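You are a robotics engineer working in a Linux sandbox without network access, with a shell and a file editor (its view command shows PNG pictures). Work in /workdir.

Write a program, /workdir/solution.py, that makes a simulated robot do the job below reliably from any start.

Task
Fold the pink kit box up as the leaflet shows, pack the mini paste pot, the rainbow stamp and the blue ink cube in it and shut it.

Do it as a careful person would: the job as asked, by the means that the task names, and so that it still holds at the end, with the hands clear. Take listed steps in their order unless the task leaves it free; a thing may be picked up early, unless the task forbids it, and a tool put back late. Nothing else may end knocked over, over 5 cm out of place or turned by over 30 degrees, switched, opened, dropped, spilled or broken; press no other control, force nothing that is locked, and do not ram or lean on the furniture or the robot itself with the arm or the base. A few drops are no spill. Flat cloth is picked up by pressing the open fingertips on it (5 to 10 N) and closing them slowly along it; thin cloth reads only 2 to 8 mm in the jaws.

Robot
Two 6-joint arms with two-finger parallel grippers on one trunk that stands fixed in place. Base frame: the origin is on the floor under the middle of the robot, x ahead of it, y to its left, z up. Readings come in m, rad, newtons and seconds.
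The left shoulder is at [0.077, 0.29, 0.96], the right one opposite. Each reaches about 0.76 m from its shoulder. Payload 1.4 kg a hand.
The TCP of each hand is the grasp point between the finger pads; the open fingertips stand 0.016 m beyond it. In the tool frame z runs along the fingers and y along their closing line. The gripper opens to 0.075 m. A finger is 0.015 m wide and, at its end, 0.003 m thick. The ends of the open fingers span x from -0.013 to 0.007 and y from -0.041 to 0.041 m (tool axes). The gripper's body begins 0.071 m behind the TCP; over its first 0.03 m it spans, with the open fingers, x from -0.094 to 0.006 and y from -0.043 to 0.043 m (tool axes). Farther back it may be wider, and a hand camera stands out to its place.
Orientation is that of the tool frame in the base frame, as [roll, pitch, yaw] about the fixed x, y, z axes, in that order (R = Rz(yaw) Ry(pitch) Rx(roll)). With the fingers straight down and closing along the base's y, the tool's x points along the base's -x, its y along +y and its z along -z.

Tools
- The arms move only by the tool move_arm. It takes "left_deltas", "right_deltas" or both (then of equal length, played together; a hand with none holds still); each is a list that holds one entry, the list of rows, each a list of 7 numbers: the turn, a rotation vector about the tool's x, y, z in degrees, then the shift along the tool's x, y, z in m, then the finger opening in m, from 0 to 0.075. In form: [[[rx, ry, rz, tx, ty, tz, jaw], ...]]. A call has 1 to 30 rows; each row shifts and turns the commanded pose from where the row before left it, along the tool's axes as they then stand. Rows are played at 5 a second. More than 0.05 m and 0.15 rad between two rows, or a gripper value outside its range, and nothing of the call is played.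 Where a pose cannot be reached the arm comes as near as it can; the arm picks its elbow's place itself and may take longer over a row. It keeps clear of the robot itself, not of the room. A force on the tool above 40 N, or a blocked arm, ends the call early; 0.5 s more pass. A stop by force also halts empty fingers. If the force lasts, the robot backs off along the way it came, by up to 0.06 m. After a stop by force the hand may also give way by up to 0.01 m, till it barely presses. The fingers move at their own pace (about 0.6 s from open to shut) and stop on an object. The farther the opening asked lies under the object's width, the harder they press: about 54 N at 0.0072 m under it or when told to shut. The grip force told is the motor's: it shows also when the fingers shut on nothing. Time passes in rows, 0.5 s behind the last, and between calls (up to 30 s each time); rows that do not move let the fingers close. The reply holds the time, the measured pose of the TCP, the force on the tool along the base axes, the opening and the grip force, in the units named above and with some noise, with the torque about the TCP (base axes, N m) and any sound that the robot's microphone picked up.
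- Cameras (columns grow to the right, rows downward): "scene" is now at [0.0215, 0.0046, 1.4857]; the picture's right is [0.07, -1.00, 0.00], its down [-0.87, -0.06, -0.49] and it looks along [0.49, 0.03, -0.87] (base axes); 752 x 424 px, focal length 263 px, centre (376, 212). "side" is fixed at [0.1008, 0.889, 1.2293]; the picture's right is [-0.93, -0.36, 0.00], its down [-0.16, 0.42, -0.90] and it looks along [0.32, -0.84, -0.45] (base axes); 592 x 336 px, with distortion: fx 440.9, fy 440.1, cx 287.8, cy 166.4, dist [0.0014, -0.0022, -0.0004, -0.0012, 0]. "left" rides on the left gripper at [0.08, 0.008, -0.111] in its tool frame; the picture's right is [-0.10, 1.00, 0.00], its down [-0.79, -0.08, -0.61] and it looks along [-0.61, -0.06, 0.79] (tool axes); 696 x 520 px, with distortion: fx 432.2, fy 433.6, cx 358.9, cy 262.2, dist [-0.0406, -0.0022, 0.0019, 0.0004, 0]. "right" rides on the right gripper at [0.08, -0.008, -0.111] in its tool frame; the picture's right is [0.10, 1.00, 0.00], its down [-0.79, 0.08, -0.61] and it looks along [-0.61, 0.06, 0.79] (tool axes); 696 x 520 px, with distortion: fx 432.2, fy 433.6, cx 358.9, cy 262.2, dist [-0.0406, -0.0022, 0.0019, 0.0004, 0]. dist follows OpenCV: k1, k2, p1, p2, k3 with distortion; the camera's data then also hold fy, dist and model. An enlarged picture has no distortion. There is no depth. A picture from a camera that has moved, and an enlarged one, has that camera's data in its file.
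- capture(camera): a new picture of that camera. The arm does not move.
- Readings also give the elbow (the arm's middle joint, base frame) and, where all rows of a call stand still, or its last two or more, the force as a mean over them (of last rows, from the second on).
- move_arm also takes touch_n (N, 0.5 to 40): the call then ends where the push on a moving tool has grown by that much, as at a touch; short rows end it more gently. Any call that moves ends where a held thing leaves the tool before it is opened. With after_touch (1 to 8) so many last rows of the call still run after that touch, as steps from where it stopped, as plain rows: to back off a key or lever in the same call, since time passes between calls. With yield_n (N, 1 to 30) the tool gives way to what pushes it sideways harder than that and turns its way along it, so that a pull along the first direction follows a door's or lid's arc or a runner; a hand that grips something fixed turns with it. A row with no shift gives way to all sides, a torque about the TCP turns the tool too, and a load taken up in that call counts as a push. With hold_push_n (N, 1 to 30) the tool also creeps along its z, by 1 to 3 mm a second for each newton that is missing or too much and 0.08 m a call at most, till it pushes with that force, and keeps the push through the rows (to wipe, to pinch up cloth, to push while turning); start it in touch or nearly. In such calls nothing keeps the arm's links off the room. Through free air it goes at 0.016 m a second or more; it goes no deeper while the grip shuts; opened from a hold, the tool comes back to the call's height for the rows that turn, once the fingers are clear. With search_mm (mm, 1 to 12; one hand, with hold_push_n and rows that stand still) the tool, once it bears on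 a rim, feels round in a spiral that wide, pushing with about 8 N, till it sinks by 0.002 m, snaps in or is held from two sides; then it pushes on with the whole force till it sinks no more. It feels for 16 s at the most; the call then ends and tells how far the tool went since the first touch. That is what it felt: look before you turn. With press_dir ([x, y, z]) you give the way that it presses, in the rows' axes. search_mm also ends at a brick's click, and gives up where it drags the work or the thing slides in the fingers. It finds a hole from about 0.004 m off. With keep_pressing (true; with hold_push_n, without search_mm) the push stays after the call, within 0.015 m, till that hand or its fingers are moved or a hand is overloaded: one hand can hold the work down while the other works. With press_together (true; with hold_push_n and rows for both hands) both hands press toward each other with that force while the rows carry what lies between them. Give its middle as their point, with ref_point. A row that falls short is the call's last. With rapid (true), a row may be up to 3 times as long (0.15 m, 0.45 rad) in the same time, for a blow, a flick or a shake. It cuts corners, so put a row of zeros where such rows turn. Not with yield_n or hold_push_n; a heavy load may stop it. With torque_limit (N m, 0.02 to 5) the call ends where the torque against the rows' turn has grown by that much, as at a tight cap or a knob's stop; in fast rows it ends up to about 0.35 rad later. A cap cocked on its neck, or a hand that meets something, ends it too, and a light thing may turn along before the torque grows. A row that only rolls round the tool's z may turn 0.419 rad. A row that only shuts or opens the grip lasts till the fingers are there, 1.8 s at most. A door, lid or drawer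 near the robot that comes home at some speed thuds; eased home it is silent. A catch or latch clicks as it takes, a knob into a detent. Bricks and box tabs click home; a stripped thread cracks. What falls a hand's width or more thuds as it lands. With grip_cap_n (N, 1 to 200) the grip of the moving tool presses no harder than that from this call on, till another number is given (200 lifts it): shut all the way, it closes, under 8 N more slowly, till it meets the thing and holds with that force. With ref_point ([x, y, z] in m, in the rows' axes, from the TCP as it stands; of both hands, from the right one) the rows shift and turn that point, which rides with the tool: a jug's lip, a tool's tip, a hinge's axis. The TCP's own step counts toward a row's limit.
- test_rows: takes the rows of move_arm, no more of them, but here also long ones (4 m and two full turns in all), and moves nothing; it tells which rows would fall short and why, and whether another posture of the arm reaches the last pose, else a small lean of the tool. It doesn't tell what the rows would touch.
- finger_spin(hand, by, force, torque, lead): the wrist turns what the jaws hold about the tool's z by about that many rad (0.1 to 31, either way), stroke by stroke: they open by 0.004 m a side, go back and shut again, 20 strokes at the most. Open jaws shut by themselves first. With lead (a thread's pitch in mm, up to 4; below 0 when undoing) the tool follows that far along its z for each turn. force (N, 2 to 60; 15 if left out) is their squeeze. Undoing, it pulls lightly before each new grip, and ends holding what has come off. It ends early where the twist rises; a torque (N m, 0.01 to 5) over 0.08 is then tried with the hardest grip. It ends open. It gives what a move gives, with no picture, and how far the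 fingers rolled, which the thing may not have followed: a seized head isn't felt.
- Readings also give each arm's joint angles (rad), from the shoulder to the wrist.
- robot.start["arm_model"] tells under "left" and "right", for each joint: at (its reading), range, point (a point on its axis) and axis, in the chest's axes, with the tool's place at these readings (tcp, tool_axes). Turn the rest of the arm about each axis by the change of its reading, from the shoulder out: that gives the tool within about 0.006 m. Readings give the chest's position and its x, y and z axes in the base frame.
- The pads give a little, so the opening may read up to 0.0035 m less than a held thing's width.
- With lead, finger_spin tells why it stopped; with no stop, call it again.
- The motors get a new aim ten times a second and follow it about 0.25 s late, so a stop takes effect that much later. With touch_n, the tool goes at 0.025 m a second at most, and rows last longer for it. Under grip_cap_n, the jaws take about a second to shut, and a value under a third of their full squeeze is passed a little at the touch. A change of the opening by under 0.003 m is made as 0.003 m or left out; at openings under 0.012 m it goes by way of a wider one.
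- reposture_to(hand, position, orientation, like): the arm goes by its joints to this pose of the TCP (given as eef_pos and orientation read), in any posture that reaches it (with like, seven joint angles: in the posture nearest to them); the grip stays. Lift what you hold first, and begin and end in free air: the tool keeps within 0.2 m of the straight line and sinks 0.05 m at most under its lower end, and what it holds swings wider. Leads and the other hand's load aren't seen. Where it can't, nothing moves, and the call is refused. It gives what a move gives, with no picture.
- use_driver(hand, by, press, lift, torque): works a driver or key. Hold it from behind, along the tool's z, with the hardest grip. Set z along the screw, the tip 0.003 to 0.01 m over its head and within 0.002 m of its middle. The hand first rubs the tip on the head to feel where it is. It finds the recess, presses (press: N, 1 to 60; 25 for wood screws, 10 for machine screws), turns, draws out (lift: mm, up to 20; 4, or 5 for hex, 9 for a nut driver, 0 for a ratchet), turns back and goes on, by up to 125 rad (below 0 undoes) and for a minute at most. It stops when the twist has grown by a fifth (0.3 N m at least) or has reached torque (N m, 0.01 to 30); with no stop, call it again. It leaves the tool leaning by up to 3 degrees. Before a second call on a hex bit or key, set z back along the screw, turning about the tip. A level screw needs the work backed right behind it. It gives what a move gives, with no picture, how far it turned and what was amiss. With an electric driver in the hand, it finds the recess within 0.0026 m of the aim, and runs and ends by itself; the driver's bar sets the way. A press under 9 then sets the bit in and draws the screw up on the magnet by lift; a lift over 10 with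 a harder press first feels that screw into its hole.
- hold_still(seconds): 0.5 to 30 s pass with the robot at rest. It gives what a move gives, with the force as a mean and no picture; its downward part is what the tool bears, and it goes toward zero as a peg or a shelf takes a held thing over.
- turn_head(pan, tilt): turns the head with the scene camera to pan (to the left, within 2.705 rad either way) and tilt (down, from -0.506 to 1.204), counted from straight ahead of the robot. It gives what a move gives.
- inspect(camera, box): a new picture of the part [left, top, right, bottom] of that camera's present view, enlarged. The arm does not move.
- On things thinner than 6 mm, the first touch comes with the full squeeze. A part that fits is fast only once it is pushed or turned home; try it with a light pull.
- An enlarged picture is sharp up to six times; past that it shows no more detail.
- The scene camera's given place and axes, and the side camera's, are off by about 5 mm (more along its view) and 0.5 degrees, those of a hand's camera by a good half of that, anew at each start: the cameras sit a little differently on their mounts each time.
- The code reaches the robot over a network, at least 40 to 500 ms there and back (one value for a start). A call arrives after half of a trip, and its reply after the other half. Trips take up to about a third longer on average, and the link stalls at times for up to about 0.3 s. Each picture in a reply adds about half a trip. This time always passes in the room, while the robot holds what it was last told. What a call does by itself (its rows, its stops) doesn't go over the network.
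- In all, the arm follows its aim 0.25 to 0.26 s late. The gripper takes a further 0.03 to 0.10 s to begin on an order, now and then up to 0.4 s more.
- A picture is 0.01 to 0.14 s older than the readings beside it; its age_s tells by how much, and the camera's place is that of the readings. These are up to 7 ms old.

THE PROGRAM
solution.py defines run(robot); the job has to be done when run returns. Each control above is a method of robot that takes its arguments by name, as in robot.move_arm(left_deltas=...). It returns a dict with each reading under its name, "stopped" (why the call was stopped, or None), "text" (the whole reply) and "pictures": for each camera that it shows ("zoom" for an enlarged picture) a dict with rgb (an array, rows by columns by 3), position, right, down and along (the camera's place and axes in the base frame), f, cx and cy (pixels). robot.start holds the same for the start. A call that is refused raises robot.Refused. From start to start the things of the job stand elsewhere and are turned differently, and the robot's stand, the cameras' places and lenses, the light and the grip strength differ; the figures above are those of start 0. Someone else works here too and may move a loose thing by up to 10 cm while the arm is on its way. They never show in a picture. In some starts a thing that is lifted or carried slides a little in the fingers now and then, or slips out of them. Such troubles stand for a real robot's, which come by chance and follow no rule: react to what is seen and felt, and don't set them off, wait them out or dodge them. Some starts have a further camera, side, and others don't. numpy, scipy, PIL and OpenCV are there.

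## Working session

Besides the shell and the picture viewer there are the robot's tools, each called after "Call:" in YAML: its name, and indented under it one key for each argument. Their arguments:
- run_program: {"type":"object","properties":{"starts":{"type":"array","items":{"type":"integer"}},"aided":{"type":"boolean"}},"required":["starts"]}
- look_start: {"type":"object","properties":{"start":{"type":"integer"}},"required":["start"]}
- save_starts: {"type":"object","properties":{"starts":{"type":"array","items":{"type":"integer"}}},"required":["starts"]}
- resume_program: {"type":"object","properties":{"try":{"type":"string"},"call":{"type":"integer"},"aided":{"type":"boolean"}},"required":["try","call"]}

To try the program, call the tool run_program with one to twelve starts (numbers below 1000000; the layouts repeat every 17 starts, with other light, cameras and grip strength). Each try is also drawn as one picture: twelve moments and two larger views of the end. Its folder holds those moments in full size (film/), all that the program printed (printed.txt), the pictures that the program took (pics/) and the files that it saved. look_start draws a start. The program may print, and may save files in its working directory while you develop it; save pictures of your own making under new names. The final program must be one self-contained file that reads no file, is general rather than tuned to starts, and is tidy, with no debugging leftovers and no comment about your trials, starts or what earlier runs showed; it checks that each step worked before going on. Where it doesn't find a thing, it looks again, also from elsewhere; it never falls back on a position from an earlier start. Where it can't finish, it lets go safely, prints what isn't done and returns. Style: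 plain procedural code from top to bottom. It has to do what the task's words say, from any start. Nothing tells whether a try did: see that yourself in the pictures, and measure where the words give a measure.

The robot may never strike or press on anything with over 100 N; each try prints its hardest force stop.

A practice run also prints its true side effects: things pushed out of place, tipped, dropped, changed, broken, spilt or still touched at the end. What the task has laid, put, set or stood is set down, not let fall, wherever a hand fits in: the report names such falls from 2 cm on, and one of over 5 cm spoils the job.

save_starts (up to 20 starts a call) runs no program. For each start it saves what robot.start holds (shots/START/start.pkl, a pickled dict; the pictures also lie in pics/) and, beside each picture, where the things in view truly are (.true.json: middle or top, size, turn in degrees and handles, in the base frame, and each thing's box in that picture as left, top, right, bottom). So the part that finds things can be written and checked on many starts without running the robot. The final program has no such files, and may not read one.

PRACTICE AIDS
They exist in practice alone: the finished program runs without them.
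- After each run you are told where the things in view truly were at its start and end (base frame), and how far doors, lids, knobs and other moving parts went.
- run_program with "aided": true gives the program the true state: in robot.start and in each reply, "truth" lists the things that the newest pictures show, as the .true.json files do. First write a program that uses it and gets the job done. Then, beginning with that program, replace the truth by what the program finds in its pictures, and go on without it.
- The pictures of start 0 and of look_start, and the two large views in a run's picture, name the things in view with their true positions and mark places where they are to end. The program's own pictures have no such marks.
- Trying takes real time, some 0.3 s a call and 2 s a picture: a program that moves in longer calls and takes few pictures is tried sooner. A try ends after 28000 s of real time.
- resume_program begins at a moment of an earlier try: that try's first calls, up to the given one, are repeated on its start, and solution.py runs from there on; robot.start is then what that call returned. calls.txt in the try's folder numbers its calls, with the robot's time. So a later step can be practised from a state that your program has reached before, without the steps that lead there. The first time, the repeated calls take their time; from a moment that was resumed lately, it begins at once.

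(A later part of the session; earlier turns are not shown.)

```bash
    way = lambda: [state(C, {wall: max(S['ang'][wall], 75)}) for C in (moved(S['B'], 0.008 * Z), moved(B, 0.008 * Z), B)]
    for h in list(S['held']):
        if not can_follow(h, way()): bend(h, wall); rest(h); look(*H)
    h = hold(wall, way()); follow(way()); rep(h, 'placed')
def bend(h, name):
    """Turn the held side as far as the arm allows, bring it back to where it will stay, and let go."""
    for deg in range(144, 85, -6):
        if can_follow(h, [state(ang={name: a}) for a in (80, (80 + deg) / 2, deg)]): break
    note('bend', deg); follow([state(ang={name: deg})], {h: -5 * Z}); rep(h, 'bent'); dwell(8 if deg > 130 else 2)
    follow([state(ang={name: max(62, 0.56 * deg)})], {h: -2 * Z}); let_go(h); S['ang'][name] = 0.56 * deg
def fold_side(name):
    """Take a side and turn it as far past upright as an arm can."""
    for end in (140, 125, 110):
        score, *plan = capture_plan(name, H, range(0, 31, 6), [state(ang={name: a}) for a in (90, (90 + end) / 2, end)])
        if score < 10: break
    else: raise Trouble('no hand finds a way to fold the ' + name)
    note('side', name, end, score, *plan[:2]); rest(other(plan[0])); capture(name, *plan); bend(plan[0], name); rest(plan[0])
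def raised(name, deg, wall=None):
    """The state in which a panel lies where it is and the rest of the box is turned up about its crease; a held side stays upright."""
    ang = {**S['ang'], name: deg}; B = panel(name) @ inv(frames(np.eye(4), ang)[name])
    if wall: ang[wall] = 75 - 0.8 * deg
    return moved(B, max(0, S['board'][2, 3] - tf(B, DOTS['floor'])[:, 2].min()) * Z), ang
def prefold(name, wall):
    """Give the flat side its first bend: one hand holds it down while the other lifts the rest of the box by the other side."""
    way = lambda most: [raised(name, a, wall) for a in np.linspace(S['ang'][name], most, 7)]
    def plan(hands, grips, cost):
        for most in (68, 60, 52, 44):
            G, near = hold_motions(wall, way(most)[2::2], grips); score, h, i, P = with_pin(hands, G, 0.012, cost, near, way(most)[2::2], name)
            if score < 7: break
        return score + (68 - most) / 6, h, G[i, 1], P, most
    (h, (_, held)), = S['held'].items(); score, _, G, P, most = plan([h], held[None], np.zeros(1))
    if score > 8: bend(h, wall); rest(h); look(*H); score, h, G, P, most = plan(H, *wall_grips(wall))
    if score == np.inf: raise Trouble('the hands find no way to lift the ' + name)
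    g = other(h); kept = 0.52 * most; note('prefold', name, h, wall, score, most); rest(g); was = S['B']
    if h not in S['held']: grasp(h, wall, G)
    travel(g, P[0], 0); look_again(name, g); states = way(most); took(h, wall); S['loose'].add(name)
    pin(g, moved(P[1], (S['B'] @ inv(was) @ P[1] - P[1])[:3, 3] * [1, 1, 0])); follow(states); rep(h, 'raised'); dwell(2)
    follow([s for s in states[-2::-1] if s[1][name] > kept] + [raised(name, kept, wall)]); unpin(g); rest(g)
    follow([(B, {**ang, name: kept}) for B, ang in states[::-1] if ang[name] < kept]); rep(h, 'down')
def start_sides(place):
    """Get hold of one side, carry the blank to its place by it, and give the other side its first bend."""
    flat, up = sorted(SIDES, key=S['ang'].get)
    if S['ang'][up] < 25: first_side()
    elif S['ang'][up] < 58: fold_side(up); look(*H)
    flat, up = sorted(SIDES, key=S['ang'].get); carry(up, place); prefold(flat, up)
    for h in list(S['held']): bend(h, up)
# ---- the ears ---------------------------------------------------------------------------------
def sweep_motions(ear, end):
    """Motions in which shut fingers come down beside an ear of an upright side and push it round to `end`, low down so that the side stays put."""
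    at, out, axis = crease(ear); deg = np.linspace(S['ang'][ear], end, 10); states = [state(ang={ear: a}) for a in deg]; F = panel_path(ear, states); n = F[:, :3, 2]; upward = axis * np.sign(F[0, 2, :3] @ axis)
    R, lean = stances(43, 8); r, k = grid([0.033, 0.041], range(len(R))); k = k.astype(int); R, lean = R[k, None], lean[k]
    face = np.swapaxes(tf(F, at + r[:, None] * out), 0, 1); rise = F[:, :3, :3] @ upward; face += rise * ((S['B'][2, 3] + 0.016 - face[..., 2]) / rise[:, 2])[..., None]
    x, y, z = (np.einsum('nsi,si->ns', R[..., i] + 0 * n, n) for i in range(3))
    shank = np.maximum(0.005 * x, -0.04 * x) + 0.009 * np.abs(y) - 0.034 * z; ball = face - np.maximum(0.005, shank)[..., None] * n; start = ball[:, :1] - 0.012 * n[0]
    G = poses(R, np.concatenate([start - 0.065 * R[..., 2], start, ball], 1), BALL); high = np.maximum(0, shank - 0.002)
    cost = lean / 40 + 50 * (0.041 - r) + 60 * high.max(1) + 200 * high[:, -2:].mean(1)
    return G, cost, n * np.minimum(1.2, (deg - deg[0]) / 25)[:, None], states
def fold_ear(ear, end):
    """Push an ear well past its place and keep it there a while, as the other hand holds the box by its floor or its front wall."""
    G, cost, push, states = sweep_motions(ear, end); some = [0, 1, 5, 8, 11]; P = None; near = [cloud()] * 2 + [cloud([ear], *states[j - 2]) for j in some[2:]]
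    if S['held']: h = 'left'; i, score = best(h, G[:, some], 0, cost, near, 0.002)
    else: score, h, i, P = with_pin(H, G[:, some], 0, cost, near, states[-1:])
    if score == np.inf: raise Trouble('the hands find no way to fold the ' + ear)
    g = other(h); note('sweep', ear, h, score, cost[i]); was = S['B']
    if P is not None: rest(g)
    travel(h, G[i, 0], 0)
    if P is not None: travel(g, P[0], 0)
    look_again(PANELS[ear][0], h); G, _, push, states = sweep_motions(ear, end); G = G[i]; S['loose'].add(ear)
    if P is not None: pin(g, moved(P[1], (S['B'] @ inv(was) @ P[1] - P[1])[:3, 3] * [1, 1, 0]))
    line(**{h: G[1]}); settle(h, 0.0015); line(**{h: list(G[2:])}, step=1, push={h: push}); rep(h, 'end'); bear(h, push[-1], unit(push[-1])); rep(h, 'borne'); dwell(5)
    back = [j for j in range(8, -1, -1) if states[j + 1][1][ear] > 0.56 * end - 8]
    line(**{h: list(G[2:][back])}, step=1, push={h: push[back] * np.linspace(0.7, 0, len(back))[:, None]})
    S['ang'][ear] = 0.56 * end; line(**{h: backed(aim(h), 0.06)}, step=0.015)
    if P is not None: unpin(g)
    rest(h)
def refold(ear):
    hold('front wall', [state()], ['right']); follow([state()], {'right': -8 * Z}); fold_ear(ear, 166); follow([state()])
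E
cat > dev/job2.py <<'E'
# ---- the loose things --------------------------------------------------------------------
def thing_grips(name):
    """Grips from above in a thing's own frame, how far askew each may be set on, their cost, the width between the fingers and the opening."""
    turn, lean, askew = grid(np.arange(0, 360, 15 if name == POT else 90), np.r_[-53, -50, np.arange(-48, 49, 6), 50, 53], [0] if name == POT else [-20, -10, 0, 10, 20])
    width = np.where(turn % 180, *SIZES[name][:2]); height = 0.013 + max(0, S['board'][2, 3] - S['things'][name][2, 3]); R = turns(Z, turn) @ turns(Y, lean) @ DOWN
    G = poses(R, height * Z - 0.012 * R[:, :, 2] * [1, 1, 0] * (np.abs(lean)[:, None] > 45), [-0.001, 0, 0.008])
    return G, poses(turns(Z, askew), 0 * G[:, :3, 3]), np.abs(lean) / 20 + np.abs(askew) / 12 + 50 * (width - 0.035), width, width + 0.024 + 0.0004 * np.abs(askew)
def shift_plan(name, spots, cost):
    """The best way to pick a thing up and set it on one of the spots: score, hand, poses for both ends, width and opening, and its new place."""
    grips, askew, price, width, jaw = thing_grips(name); near = cloud([name]); G = S['things'][name] @ askew @ grips; found = (np.inf,)
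    G = np.stack([moved(backed(G, 0.02), 0.07 * Z), backed(G, 0.045), G], 1)
    for h in H:
        ok = np.flatnonzero(room(h, G).min(1) > 0.07); ok = ok[np.argsort(price[ok])[:80]]; scores = price[ok] + np.array([best(h, G[i:i + 1], jaw[i], 0, near, 0.002, [])[1] for i in ok])
        for first, i in sorted(zip(scores, ok))[:14]:
            if first >= found[0]: break
            P = spots @ grips[i]; P = np.stack([moved(P, 0.085 * Z), P], 1); j, score = best(h, P, width[i] + 0.014, cost, near, 0.004, [], 20)
            if first + score < found[0]: found = (first + score, h, G[i], P[j], width[i], min(0.075, jaw[i]), spots[j])
    return found
def check_grip(h, name, width):
    if abs(gap(h) - width) > 0.006: S['missing'].add(name); raise Trouble('the %s is not in the grip' % name)
def shift_thing(name, score, h=None, G=None, P=None, width=0, jaw=0, spot=None):
    if score == np.inf: raise Trouble('no hand finds a way to move the ' + name)
    note('move', name, h, score, np.degrees(np.arccos(-G[2, 2, 2])), spot[:2, 3].round(2)); rest(other(h)); travel(h, G[1], jaw); G = look_again(name, h, 0.01) @ G
    line(**{h: backed(G[2], 0.028)}); settle(h, 0.0015); line(**{h: G[2]}, step=0.007); settle(h, 0.002); grip(h, 0, 15); rep(h, 'grip'); check_grip(h, name, width)
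    line(**{h: G[0]}, step=0.015); check_grip(h, name, width); del S['things'][name]; travel(h, P[0]); S['things'][name] = spot; check_grip(h, name, width)
    line(**{h: moved(P[1], 0.008 * Z)}, step=0.015); settle(h, 0.002); line(**{h: moved(P[1], -0.002 * Z)}, step=0.004); rep(h, 'down'); grip(h, width + 0.014, 200); line(**{h: P[0]}, step=0.015)
def in_way(name, zone):
    return cdist([S['things'][name][:2, 3]], zone).min() < 0.04
def others(name):
    return [M[:2, 3] for n, M in S['things'].items() if n != name]
def set_aside(name, zone):
    """Move a thing to a handy place on the board, away from the points `zone`."""
    spots = resting(*grid(np.arange(-0.135, 0.136, 0.015), np.arange(-0.375, 0.1, 0.015), np.arange(0, 360, 30))); P = spots[:, :2, 3]
    free, away = cdist(P, zone).min(1), cdist(P, others(name)).min(1); k = (free > 0.05) & (away > 0.06); far = cdist(P, [S['arm'][h]['point'][0, :2] for h in H]).min(1)
    shift_thing(name, *shift_plan(name, spots[k], 25 * np.maximum(0, [0.09 - free, 0.09 - away, far - 0.42]).sum(0)[k]))
def packed(name):
    return name not in S['missing'] and np.abs(tf(inv(S['B']), S['things'][name][:3, 3]))[:2].max() < 0.07
def pack(name):
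    x, y, yaw = grid([-0.033, 0.033], [-0.028, 0.036], np.arange(0, 360, 15)); spots = S['B'] @ poses(turns(Z, yaw), np.c_[x, y, 0 * x + CARD])
    k = cdist(spots[:, :2, 3], others(name)).min(1) > 0.052; plan = shift_plan(name, spots[k], np.abs((yaw[k] + 45) % 90 - 45) / 60)
    if plan[0] < 4.5: shift_thing(name, *plan)
    else: set_aside(name, cloud(SIZES)[:-1, :2])
def find_missing():
    """Go over the board with the hand cameras until all things have been seen."""
    for u, v in ((-0.09, -0.24), (-0.09, -0.35), (0.09, -0.35), (0.09, -0.24), (0, -0.08), (0, 0.1), (0, 0.3)):
        h = 'right' if v < 0 else 'left'
        if S['missing']: rest(other(h)); view(h, tf(S['board'], [u, v, 0]))
    if S['missing']: raise Trouble('the %s is nowhere to be seen' % ' and the '.join(S['missing']))
E
cat > dev/job3.py <<'E'
# ---- the front wall -----------------------------------------------------------------------
def on_face(name, ang, r):
    """The point of a panel's outer face that lies r from the middle of its crease, in the box's frame."""
    at, out, _ = crease(name)
    return tf(frames(np.eye(4), {**S['ang'], **ang})[name], at + r * out - CARD / 2 * Z)
def leaning(point, lean):
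    """A tool that stands on a point and leans toward the box's front, with its fingers shutting across the front wall."""
    return poses(turns(X, lean) @ DOWN, point)
def variants(P):
    """The motion P shifted along the wall, slanted and turned about, with the cost of each."""
    along, slant, flip = grid([-0.04, -0.02, 0, 0.02], np.arange(-30, 31, 10), [0, 180])
    G = moved(np.array(P) @ poses(turns(Y, slant) @ turns(Z, flip), np.zeros((len(flip), 3)), [0.001, 0, 0.015])[:, None], along[:, None, None] * X)
    return S['B'] @ G, 15 * np.abs(along) + np.abs(slant) / 20
def rolled(a, b):
    """The angles of the front wall's three panels when it stands at a and the inner wall is turned against it by b."""
    top = min(0.85 * b, 97)
    return {'front wall': a, 'wall top': top, 'inner wall': b - top}
def front_angles():
    return S['ang']['front wall'], S['ang']['wall top'] + S['ang']['inner wall']
def roll_motions():
    """Shut fingers push the front wall up and roll the inner wall over it."""
    a, b = front_angles(); steps = [(t, b) for t in np.linspace(a, 72, 4)] + [(90, t) for t in np.linspace(b, 150, 9)]
    P = [leaning(on_face('inner wall', rolled(a, b), 0.02), np.interp(b, [20, 150], [55, 12])) for a, b in steps]; P = [moved(P[0], [0, -0.045, 0.04]), moved(P[0], [0, -0.045, -0.003])] + P
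    b = np.radians([0, 0] + [b for _, b in steps]); push = np.c_[0 * b, np.cos(b), -np.sin(b)] * np.interp(range(len(b)), [2, 3, 6, 8], [0, 1.2, 1.2, 8])[:, None]
    return *variants(P), push @ S['B'][:3, :3].T
def squeeze_motions(a, b):
    """One finger pushes the front wall up; the other then draws the inner wall down against it."""
    P = [leaning(on_face('front wall', rolled(t, b), 0.03), np.interp(t, [a, 90], [max(38, 92 - a), 38])) @ poses(np.eye(3), 0.035 * Y) for t in np.linspace(a, 90, 4)]; jaws = [0.07] * 6
    P = [backed(moved(P[0], -0.008 * Y), 0.06), moved(P[0], -0.008 * Y)] + P
    for b, r, low in ((80, 0.033, 0.03), (95, 0.033, 0.028), (110, 0.033, 0.026), (125, 0.034, 0.024), (140, 0.034, 0.022), (155, 0.035, 0.02), (168, 0.035, 0.018)):
        inner, outer = on_face('inner wall', rolled(90, b), r), on_face('front wall', rolled(90, b), low); span = inner - outer
        P.append(leaning((inner + outer) / 2, np.degrees(np.arctan2(span[2], span[1])))); jaws.append(np.linalg.norm(span))
    return *variants(P), np.array(jaws)
def roll_front():
    """The left hand braces the near side; the right one rolls the inner wall over, squeezes it shut and seats its tabs."""
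    h = 'right'; wall = 'left side'; G, cost, push = roll_motions(); some = [0, 1, 2, 6, 9, 12, 14]
    G = G[choose('roll the inner wall', h, G[:, some], 0, cost, [cloud()] + [cloud(FRONT)] * 6, 0.002, [])]; Q, cost, jaws = squeeze_motions(50, 85)
    Q = Q[choose('squeeze the front wall', h, Q, jaws, cost + np.abs(postures(h, Q[:, -1]) - postures(h, G[-1]))[:, 5], cloud(FRONT), 0.002, [])]
    grips, cost = wall_grips(wall); P, near = hold_motions(wall, [state(ang={wall: 89.5})], grips)
    j = choose('brace', 'left', P, 0.012, cost + 30 * np.maximum(0, 0.03 - grips[:, 1, 3]), near, 0.002, np.vstack([swept(h, G[some], 0), swept(h, Q[::2], jaws[::2])]))
    rest(h); was = S['B']; grasp('left', wall, P[j, 1]); follow([state()], {'left': -12 * Z}); travel(h, G[0], 0); look_again('floor', h, 0.008)
    G, Q = S['B'] @ inv(was) @ G, S['B'] @ inv(was) @ Q; line(right=G[1]); settle(h, 0.002); line(right=list(G[2:6]), step=1, push={h: push[2:6]}); rep(h, 'up')
    follow([state(ang={wall: 89.5})], {'left': -12 * Z}); rep('left', 'braced'); S['loose'].update(FRONT)
    for k in range(6, len(G), 3): line(right=list(G[k:k + 3]), step=1, turn=20, push={h: push[k:k + 3]})
    bear(h, push[-1], unit(push[-1])); rep(h, 'borne'); dwell(2)
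    line(right=list(G[-2:-6:-1]), step=1, turn=20, push={h: push[-2:-6:-1] * [[0.6], [0.4], [0.2], [0]]}); line(right=moved(G[-5], 0.05 * Z), step=0.015); rep(h, 'off')
    S['ang'].update(rolled(50, 85)); travel(h, Q[0], jaws[0]); Q = look_again('floor', h, 0.008) @ Q; line(right=Q[1]); settle(h, 0.002); rep(h, 'at'); inward = S['B'][:3, 1]
    line(right=list(Q[2:6]), step=1, turn=20, push={h: np.outer([0, 2, 3, 4], inward)}); rep(h, 'up')
    for k in range(6, len(Q)): line(right=Q[k], step=0.006, jaws={h: jaws[k]}, push={h: 3 * inward - np.interp(k, [6, 9, 12], [1, 4, 1]) * Z})
    rep(h, 'squeezed'); S['ang'].update(dict.fromkeys(FRONT + SIDES, 90)); mark('squeezed'); seat(h); leave(h); let_go('left')
def seat(h):
    """Squeeze the doubled wall shut, then draw its inner half down into the slots with a light grip."""
    grip(h, 0, 200); dwell(1); rep(h, 'shut'); took(h, 'front wall'); press(h)
    grip(h, 0, 12); dwell(1); press(h, -12 * Z, 3); press(h, -22 * Z, 3); dwell(1); rep(h, 'down')
    press(h, rows=3); grip(h, 0.02, 200); rep(h, 'open'); del S['held'][h]
def raise_front():
    """Give the flat front wall its first bend by tipping the box onto it, then roll it."""
    if S['ang']['front wall'] < 15:
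        way = lambda: [raised('front wall', a) for a in np.linspace(S['ang']['front wall'], 48, 7)]
        h = hold('left side', way()[3::3], H, -0.03); states = way(); S['loose'].add('front wall'); follow(states, {h: -4 * Z}); rep(h, 'raised'); dwell(2)
        follow([(B, {**ang, 'front wall': max(24, ang['front wall'])}) for B, ang in states[-2::-1]]); rep(h, 'down'); hands_off(); look(*H)
    roll_front()
E
cat > dev/job4.py <<'E'
# ---- the lid ---------------------------------------------------------------------------------
def tray_at(yaw, pitch=0):
    """The tray's pose while the lid is worked on: on the board before the robot, or tipped onto its front edge."""
    p = np.array([0.38, 0.03, 0]); p += S['board'][:3, 0] * max(0, -0.095 - tf(inv(S['board']), p)[0]); B = poses(turns(Z, yaw) @ turns(X, pitch), p)
    return moved(B, (S['board'][2, 3] + 0.003 * (pitch > 0) - tf(B, DOTS['floor'] - CARD / 2 * Z)[:, 2].min()) * Z)
# the pinch (along the crease, from it, slant, which way round); the way and the end (tray's yaw, back wall, lid, the panel itself); seconds to wait
TWISTS = {'right lid wing': ((-0.062, 0.038, 90, 1), [(25, 87, 0, 20), (25, 65, 15, 90), (28, 47, 28, 166)], (27, 28, 12, 93), 8),
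          'left lid wing': ((0.059, 0.039, -78, 0), [(25, 48, 14, 75), (25, 53, 14, 166)], (25, 26, 8, 93), 8),
          'flap': ((0.007, 0.029, 30, 1), [(15, 30, 8, 70), (5, 25, 8, 115)], (5, 22, 8, 60), 2)}
def twist(name):
    """The right hand tips the tray so that the left one can pinch a wing or the flap, and turn it well past its place."""
    (along, depth, slant, flip), way, kept, seconds = TWISTS[name]; now = dict(S['ang']); pinch = pinches(name, [along], [depth], [slant])[0][flip]
    at = lambda yaw, back, lid, deg: state(tray_at(yaw), {'back wall': back, 'lid': lid, name: deg})
    way = [at(*w) for w in way if w[3] > now[name] or w[3] == 20]; pitch = np.clip((15 if now[name] > 60 else 29) + 0.3 * (22 - now['back wall']), 10, 35)
    lift = lambda: [state(B) for B in (moved(S['B'], 0.004 * Z), moved(tray_at(25), 0.004 * Z), tray_at(25, pitch))]
    hold('front wall', lift() + way[-1:], ['right']); rest('left'); follow(lift()); S['loose'].update(['back wall', 'lid']); look('left'); rep('right', 'shown')
    grasp('left', name, panel(name) @ pinch, 0.04); S['loose'].add(name)
    if now[name] > 60: way = way[-1:]
    elif now['back wall'] < 10: way = [at(25, 35, 0, S['ang'][name])] + way
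    follow(way); rep('left', 'turned'); dwell(seconds); follow([at(*kept)]); del S['held']['left']; grip('left', 0.02); line(left=backed(aim('left'), 0.045))
    S['ang'].update({'back wall': 22, 'lid': 7})
def poke_motions(states, depth):
    """Motions in which shut fingers, at a steady lean, stay against the lid's outer face `depth` from its crease; their cost, and the way they push."""
    at, out, axis = crease('lid'); F = panel_path('lid', states); n = F[:, :3, 2]; R, lean = stances(61); s, k = grid([-0.02, 0, 0.02], range(len(R))); k = k.astype(int); R, lean = R[k], lean[k]
    P = tf(F, (at + depth[:, None] * out + s[:, None, None] * axis)[:, :, None])[:, :, 0]; facing = R[:, :, 2] @ n.T; off = 0.0043 + 0.03 * np.maximum(0, 0.3 - facing)
    cost = lean / 60 + 8 * np.abs(s) + 3 * np.maximum(0, 0.7 - facing[:, -1]) + 6 * np.maximum(0, -0.1 - facing[:, 0]) + 2 * np.abs(R[:, :, 0] @ S['B'][:3, 1])
    return poses(R[:, None], P - off[..., None] * n, BALL), cost, n
def tuck_motions():
    """Motions in which the side of a shut finger takes the flap's tip round without slipping, and then stands on the front wall."""
    states = [state(ang={'flap': t}) for t in np.linspace(S['ang']['flap'], 106, 6)]; tip = tf(panel_path('flap', states), [0, 0.3422, CARD / 2]); B = S['B']
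    lean, slant, flip = grid([14, 20], [-20, -10, 0, 10, 20], [0, 180]); R = B[:3, :3] @ turns(X, lean) @ turns(Y, slant) @ turns(Z, flip) @ DOWN
    G = poses(R[:, None], tip[None], np.c_[0 * lean + 0.001, 0.0045 * np.sign(R[:, :, 1] @ B[:3, 1]), 0 * lean + 0.003][:, None]); end = poses(R, tf(B, [0, -0.0765, 0.0605]), BALL)
    G = np.concatenate([moved(G[:, :1], 0.02 * Z - 0.025 * B[:3, 1]), moved(G[:, :1], -0.012 * B[:3, 1]), G, end[:, None]], 1)
    return G, np.abs(slant) / 20 + lean / 40, [cloud()] * 2 + [cloud(['flap'], *s) for s in states + states[-1:]]
def shut_lid():
    """The left fingertip brings the lid up and over, the right one guides the flap in, and the left one presses the lid home."""
    at = lambda back, lid: state(ang={'back wall': back, 'lid': lid}); b, l = S['ang']['back wall'], S['ang']['lid']; was = S['B']
    states = [at(b + (90 - b) * t, l + (24 - l) * t) for t in np.linspace(0, 1, 7)] + [at(90, t) for t in (30, 36, 42, 48, 55, 62, 67, 72, 76, 80, 85, 90)]
    G, cost, n = poke_motions(states, np.interp(range(len(states)), [6, 12], [0.142, 0.115])); some = [0, 3, 6, 10, 12, 18]; start = backed(moved(G[:, :1], -0.012 * n[0]), 0.05)
    i = choose('shut the lid', 'left', np.concatenate([start, G[:, some]], 1), 0, cost, [cloud()] + [cloud(['lid'], *states[j]) for j in some], 0.001, []); G, start = G[i], start[i, 0]
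    grips, cost = wall_grips('front wall'); P, near = hold_motions('front wall', states[6:7], grips)
    P = P[choose('hold the tray', 'right', P, 0.012, cost, near, 0.002, swept('left', G[some[:3]], 0)), 1]
    grasp('right', 'front wall', P); follow([state()], {'right': -10 * Z}); travel('left', start, 0); look_again('lid', 'left'); D = S['B'] @ inv(was); G = D @ G
    line(left=backed(D @ start, -0.05))
    for a, b in ((0, 4), (4, 7)): line(left=list(G[a:b]), step=0.012, push={'left': n[b - 1]})
    S['ang'].update({'back wall': 90, 'lid': 24}); rep('left', 'rise'); let_go('right'); rest('right')
    for a, b, push in ((7, 9, 1.5), (9, 11, 1.5), (11, 13, 0.8)):
        line(left=list(G[a:b]), step=0.008, push={'left': push * n[b]}); rep('left', 'fall')
        if np.linalg.norm(miss('left')) > 0.012: raise Trouble('the lid jams')
    S['ang']['lid'] = 62; was = S['B']; look('right'); Q, cost, near = tuck_motions(); i = choose('tuck the flap in', 'right', Q, 0, cost, near, 0.001)
    travel('right', Q[i, 0], 0); look_again('flap', 'right'); Q = tuck_motions()[0][i]; G = S['B'] @ inv(was) @ G; y = S['B'][:3, 1]; line(right=Q[1]); settle('right', 0.0015)
    for k, push in ((2, 0.5), (4, 1.5), (6, 2.5)): line(right=list(Q[k:k + 2]), step=0.004, push={'right': push * y}); rep('right', 'flap')
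    line(left=list(G[13:15]), right=[between(Q[7], Q[8], 0.5), Q[8]], step=0.004, push={'right': 2.5 * y, 'left': -2 * Z}); rep('right', 'end'); bear('right', 2.5 * y, y)
    line(left=list(G[15:17]), step=0.003, push={'left': -4 * Z}); rep('left', 'in'); line(right=moved(aim('right'), 0.01 * Z - 0.03 * y), step=0.005)
    line(left=list(G[17:]), step=0.003, push={'left': -5 * Z}); press('left', -12 * Z, 3); rep('left', 'pressed'); dwell(3)
    press('left'); line(left=moved(G[-1], 0.05 * Z), step=0.005); S['ang'].update({'lid': 92, 'flap': 88})
E
cat > dev/job5.py <<'E'
# ---- the job ---------------------------------------------------------------------------------
def find_blank():
    """Bring the hands out of the way, and find the flat blank and the board with the scene camera."""
    S['B'] = poses(np.eye(3), np.array([0.4, 0.1, 0.74])); S['board'] = moved(S['B'], 0.2 * X); S['ang'] = dict(FLAT); S['scene fix'] = np.eye(4)
    for h in H: swing(h, [posture(h, REST[h])], 0.075)
    for _ in range(3):
        S['scene'] = call('capture', camera='scene')['pictures']['scene']; S['board'] = S['B'] = search_box([prepare('scene', S['scene'], camera_pose(S['scene']))], 0.3, 180)
        v = scene_view(tf(S['B'], np.c_[tuple(grid([-0.2, 0.2], [-0.4, 0.42], [0]))])); given = v['M']; S['B'] = slide_to_fit([v], S['B'], FLAT, 0.008)
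        if fit_camera(v, 0.02, 0.03, (8, 4, 2, 2)) is not None: break
    else: raise Trouble('the flat blank is not to be seen')
    lift = given[:3, 3] - v['M'][:3, 3]; v['M'] = moved(v['M'], lift); S['board'] = S['B'] = moved(S['B'], lift); S['scene fix'] = v['M'] @ inv(given)
    if find_board([v], True) < 0.25: raise Trouble('the board is not to be seen')
def lookouts(h, n):
    """Widely different postures, well above the board, from which a hand's camera sees the blank."""
    rng = np.random.default_rng(0); G, way = view_poses(h, S['B'][:3, 3], rng.uniform(0.23, 0.32, (len(stances(49)[0]), 1)))
    G = moved(G, rng.uniform(-1, 1, (len(G), 3)) * [0.04, 0.07, 0]); Q = postures(h, G); Q = Q[(way[:, 2] < -0.72) & (room(h, G) > 0.1) & (G[:, 2, 3] > S['B'][2, 3] + 0.09)]
    Q = Q[clearance(h, Q, 0.075, cloud(), rival_of(h)) > 0.04]; weight = [2, 2, 2, 1.5, 1.5, 1]; picked = [cdist(Q * weight, [Q.mean(0) * weight]).argmin()]
    while len(picked) < n: picked.append(cdist(Q * weight, Q[picked] * weight).min(1).argmax())
    return fk(S['arm'][h], Q[picked[:1] + sorted(picked[1:], key=lambda i: Q[i, 5])])
def calibrate():
    """Learn how the arms truly stand, by looking at the blank with each hand's camera."""
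    seen = {h: [] for h in H}; S['first B'] = S['B']; views = []
    def measure(h):
        v = hand_view(h); v['M'] = S['B'] @ inv(slide_to_fit([v], S['B'], FLAT, 0.032)) @ v['M']; weights = fit_camera(v, 0.07, 0.03, (24, 16, 8, 4, 2, 2)); a = S['arm'][h]
        if weights is not None: seen[h].append((a['read'], a['give'], inv(S['B']) @ v['M'], weights)); views.append((v, inv(S['B']) @ v['M'])); note('cal', h, fit_arms(seen)); fit_arms(seen)
    for h in H:
        measure(h)
        for G in [*lookouts(h, 1), None]:
            if G is not None: travel(h, G, 0.075); measure(h)
        for G in lookouts(h, 10)[1:]: travel(h, G, 0.075); measure(h)
        rest(h)
        if len(seen[h]) < 6: raise Trouble('the %s camera does not see the blank' % h)
    for v, M in views: v['M'] = S['B'] @ M
    find_board([v for v, _ in views], False)
def hands_off():
    """Ease off, let go and bring both hands to rest."""
    for h in H:
        a = S['arm'][h]
        if resting_now(h): continue
        if a['push'].any(): press(h)
        if h in S['held']: let_go(h)
        elif hand_gap(aim(h), a['jaw'], cloud()) < 0.012: grip(h, min(0.075, gap(h) + 0.02), 200); leave(h)
    for h in sorted(H, key=lambda h: -aim(h)[2, 3]): rest(h)
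def ensure(what, done, step, keep=False):
    """Do a step until it is seen to be done; with `keep`, the right hand goes on holding the tray."""
    for _ in range(S.get('tries', 4)):
        if done(): return mark(what)
        try:
            note('==', what)
            if S['missing']: find_missing()
            else: step()
            if keep: rest('left')
            else: hands_off()
        except Trouble as trouble:
            print('%s: %s' % (what, trouble)); hands_off()
        look(*H)
    if not done(): raise Trouble(what)
    mark(what)
def do_job():
    ang = lambda name: S['ang'][name]
    ensure('find the things', lambda: not S['missing'], find_missing)
    if max(ang(n) for n in SIDES) < 25:
        place = S['place'] = placement(); slid = moved(S['B'], -max(0, 0.02 - overhang(np.array(-0.04))) * S['board'][:3, 0])
        zone = footprint([between(S['B'], slid, t) for t in (0, 0.5)] + [between(slid, place, t) for t in np.linspace(0, 1, 5)])
        for name in SIZES: ensure('clear the ' + name, lambda: not in_way(name, zone), lambda: set_aside(name, zone))
    if min(ang(n) for n in SIDES) < 22:
        place = S['place']; ensure('start the sides', lambda: min(ang(n) for n in SIDES) > 22, lambda: start_sides(place))
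    if ang('front wall') < 15:
        if ang('right front ear') < 20:
            for name in SIDES: ensure('fold the ' + name, lambda: ang(name) > 75, lambda: fold_side(name))
        for name in ('right front ear', 'right back ear', 'left front ear', 'left back ear'): ensure('fold the ' + name, lambda: ang(name) > 70, lambda: fold_ear(name, 145))
    ensure('roll the front wall', lambda: ang('front wall') > 86 and front_angles()[1] > 172, raise_front)
    S['loose'] -= {*FRONT, *SIDES}; S['ang'].update(dict.fromkeys(FRONT + SIDES, 90))
    for name in ('right back ear', 'left back ear'): ensure('refold the ' + name, lambda: ang(name) > 87, lambda: refold(name), True)
    for name, least in (('right lid wing', 90), ('left lid wing', 90), ('flap', 52)): ensure('fold the ' + name, lambda: ang(name) > least, lambda: twist(name), name != 'flap')
    for name in SIZES: ensure('pack the ' + name, lambda: packed(name), lambda: pack(name))
    ensure('shut the lid', lambda: ang('lid') > 87 and ang('back wall') > 85 and ang('flap') > 75, shut_lid)
E
grep -n "heard" runs/045*/printed.txt runs/045*/calls.txt runs/052*/calls.txt | head; tail -5 runs/052_start5/calls.txt | cut -c1-300; python3 - <<'E'
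import json,glob
d=json.load(open('/workdir/shots/0/pics/000_scene.true.json')); d=d if isinstance(d,list) else d['things']
for a in d[:40]:
    if 'pink' in a['name'] and ('left side' in a['name'] or a['name']=='pink kit box'): print(a)
E
```

```text
runs/045_start5/printed.txt:2:HEARD heard: click, click
651 1136.3 s move_arm
652 1139.2 s move_arm
653 1139.5 s inspect
654 1139.8 s capture
655 1140.2 s capture
{'name': 'pink kit box', 'centre': [0.322, 0.087, 0.739], 'size': [0.162, 0.169, 0.002], 'yaw': 34.0, 'tilt': 0, 'foot_top_z': [0.738, 0.74], 'box': [319, 212, 393, 281]}
{'name': 'pink kit box left side', 'centre': [0.232, 0.028, 0.739], 'moves': 'turns', 'axis': [-0.55, 0.83, 0.0], 'pivot': [0.254, 0.042, 0.739], 'now': -0.0, 'shut_open': [90.0, 0.0], 'box': [343, 253, 402, 289]}
```

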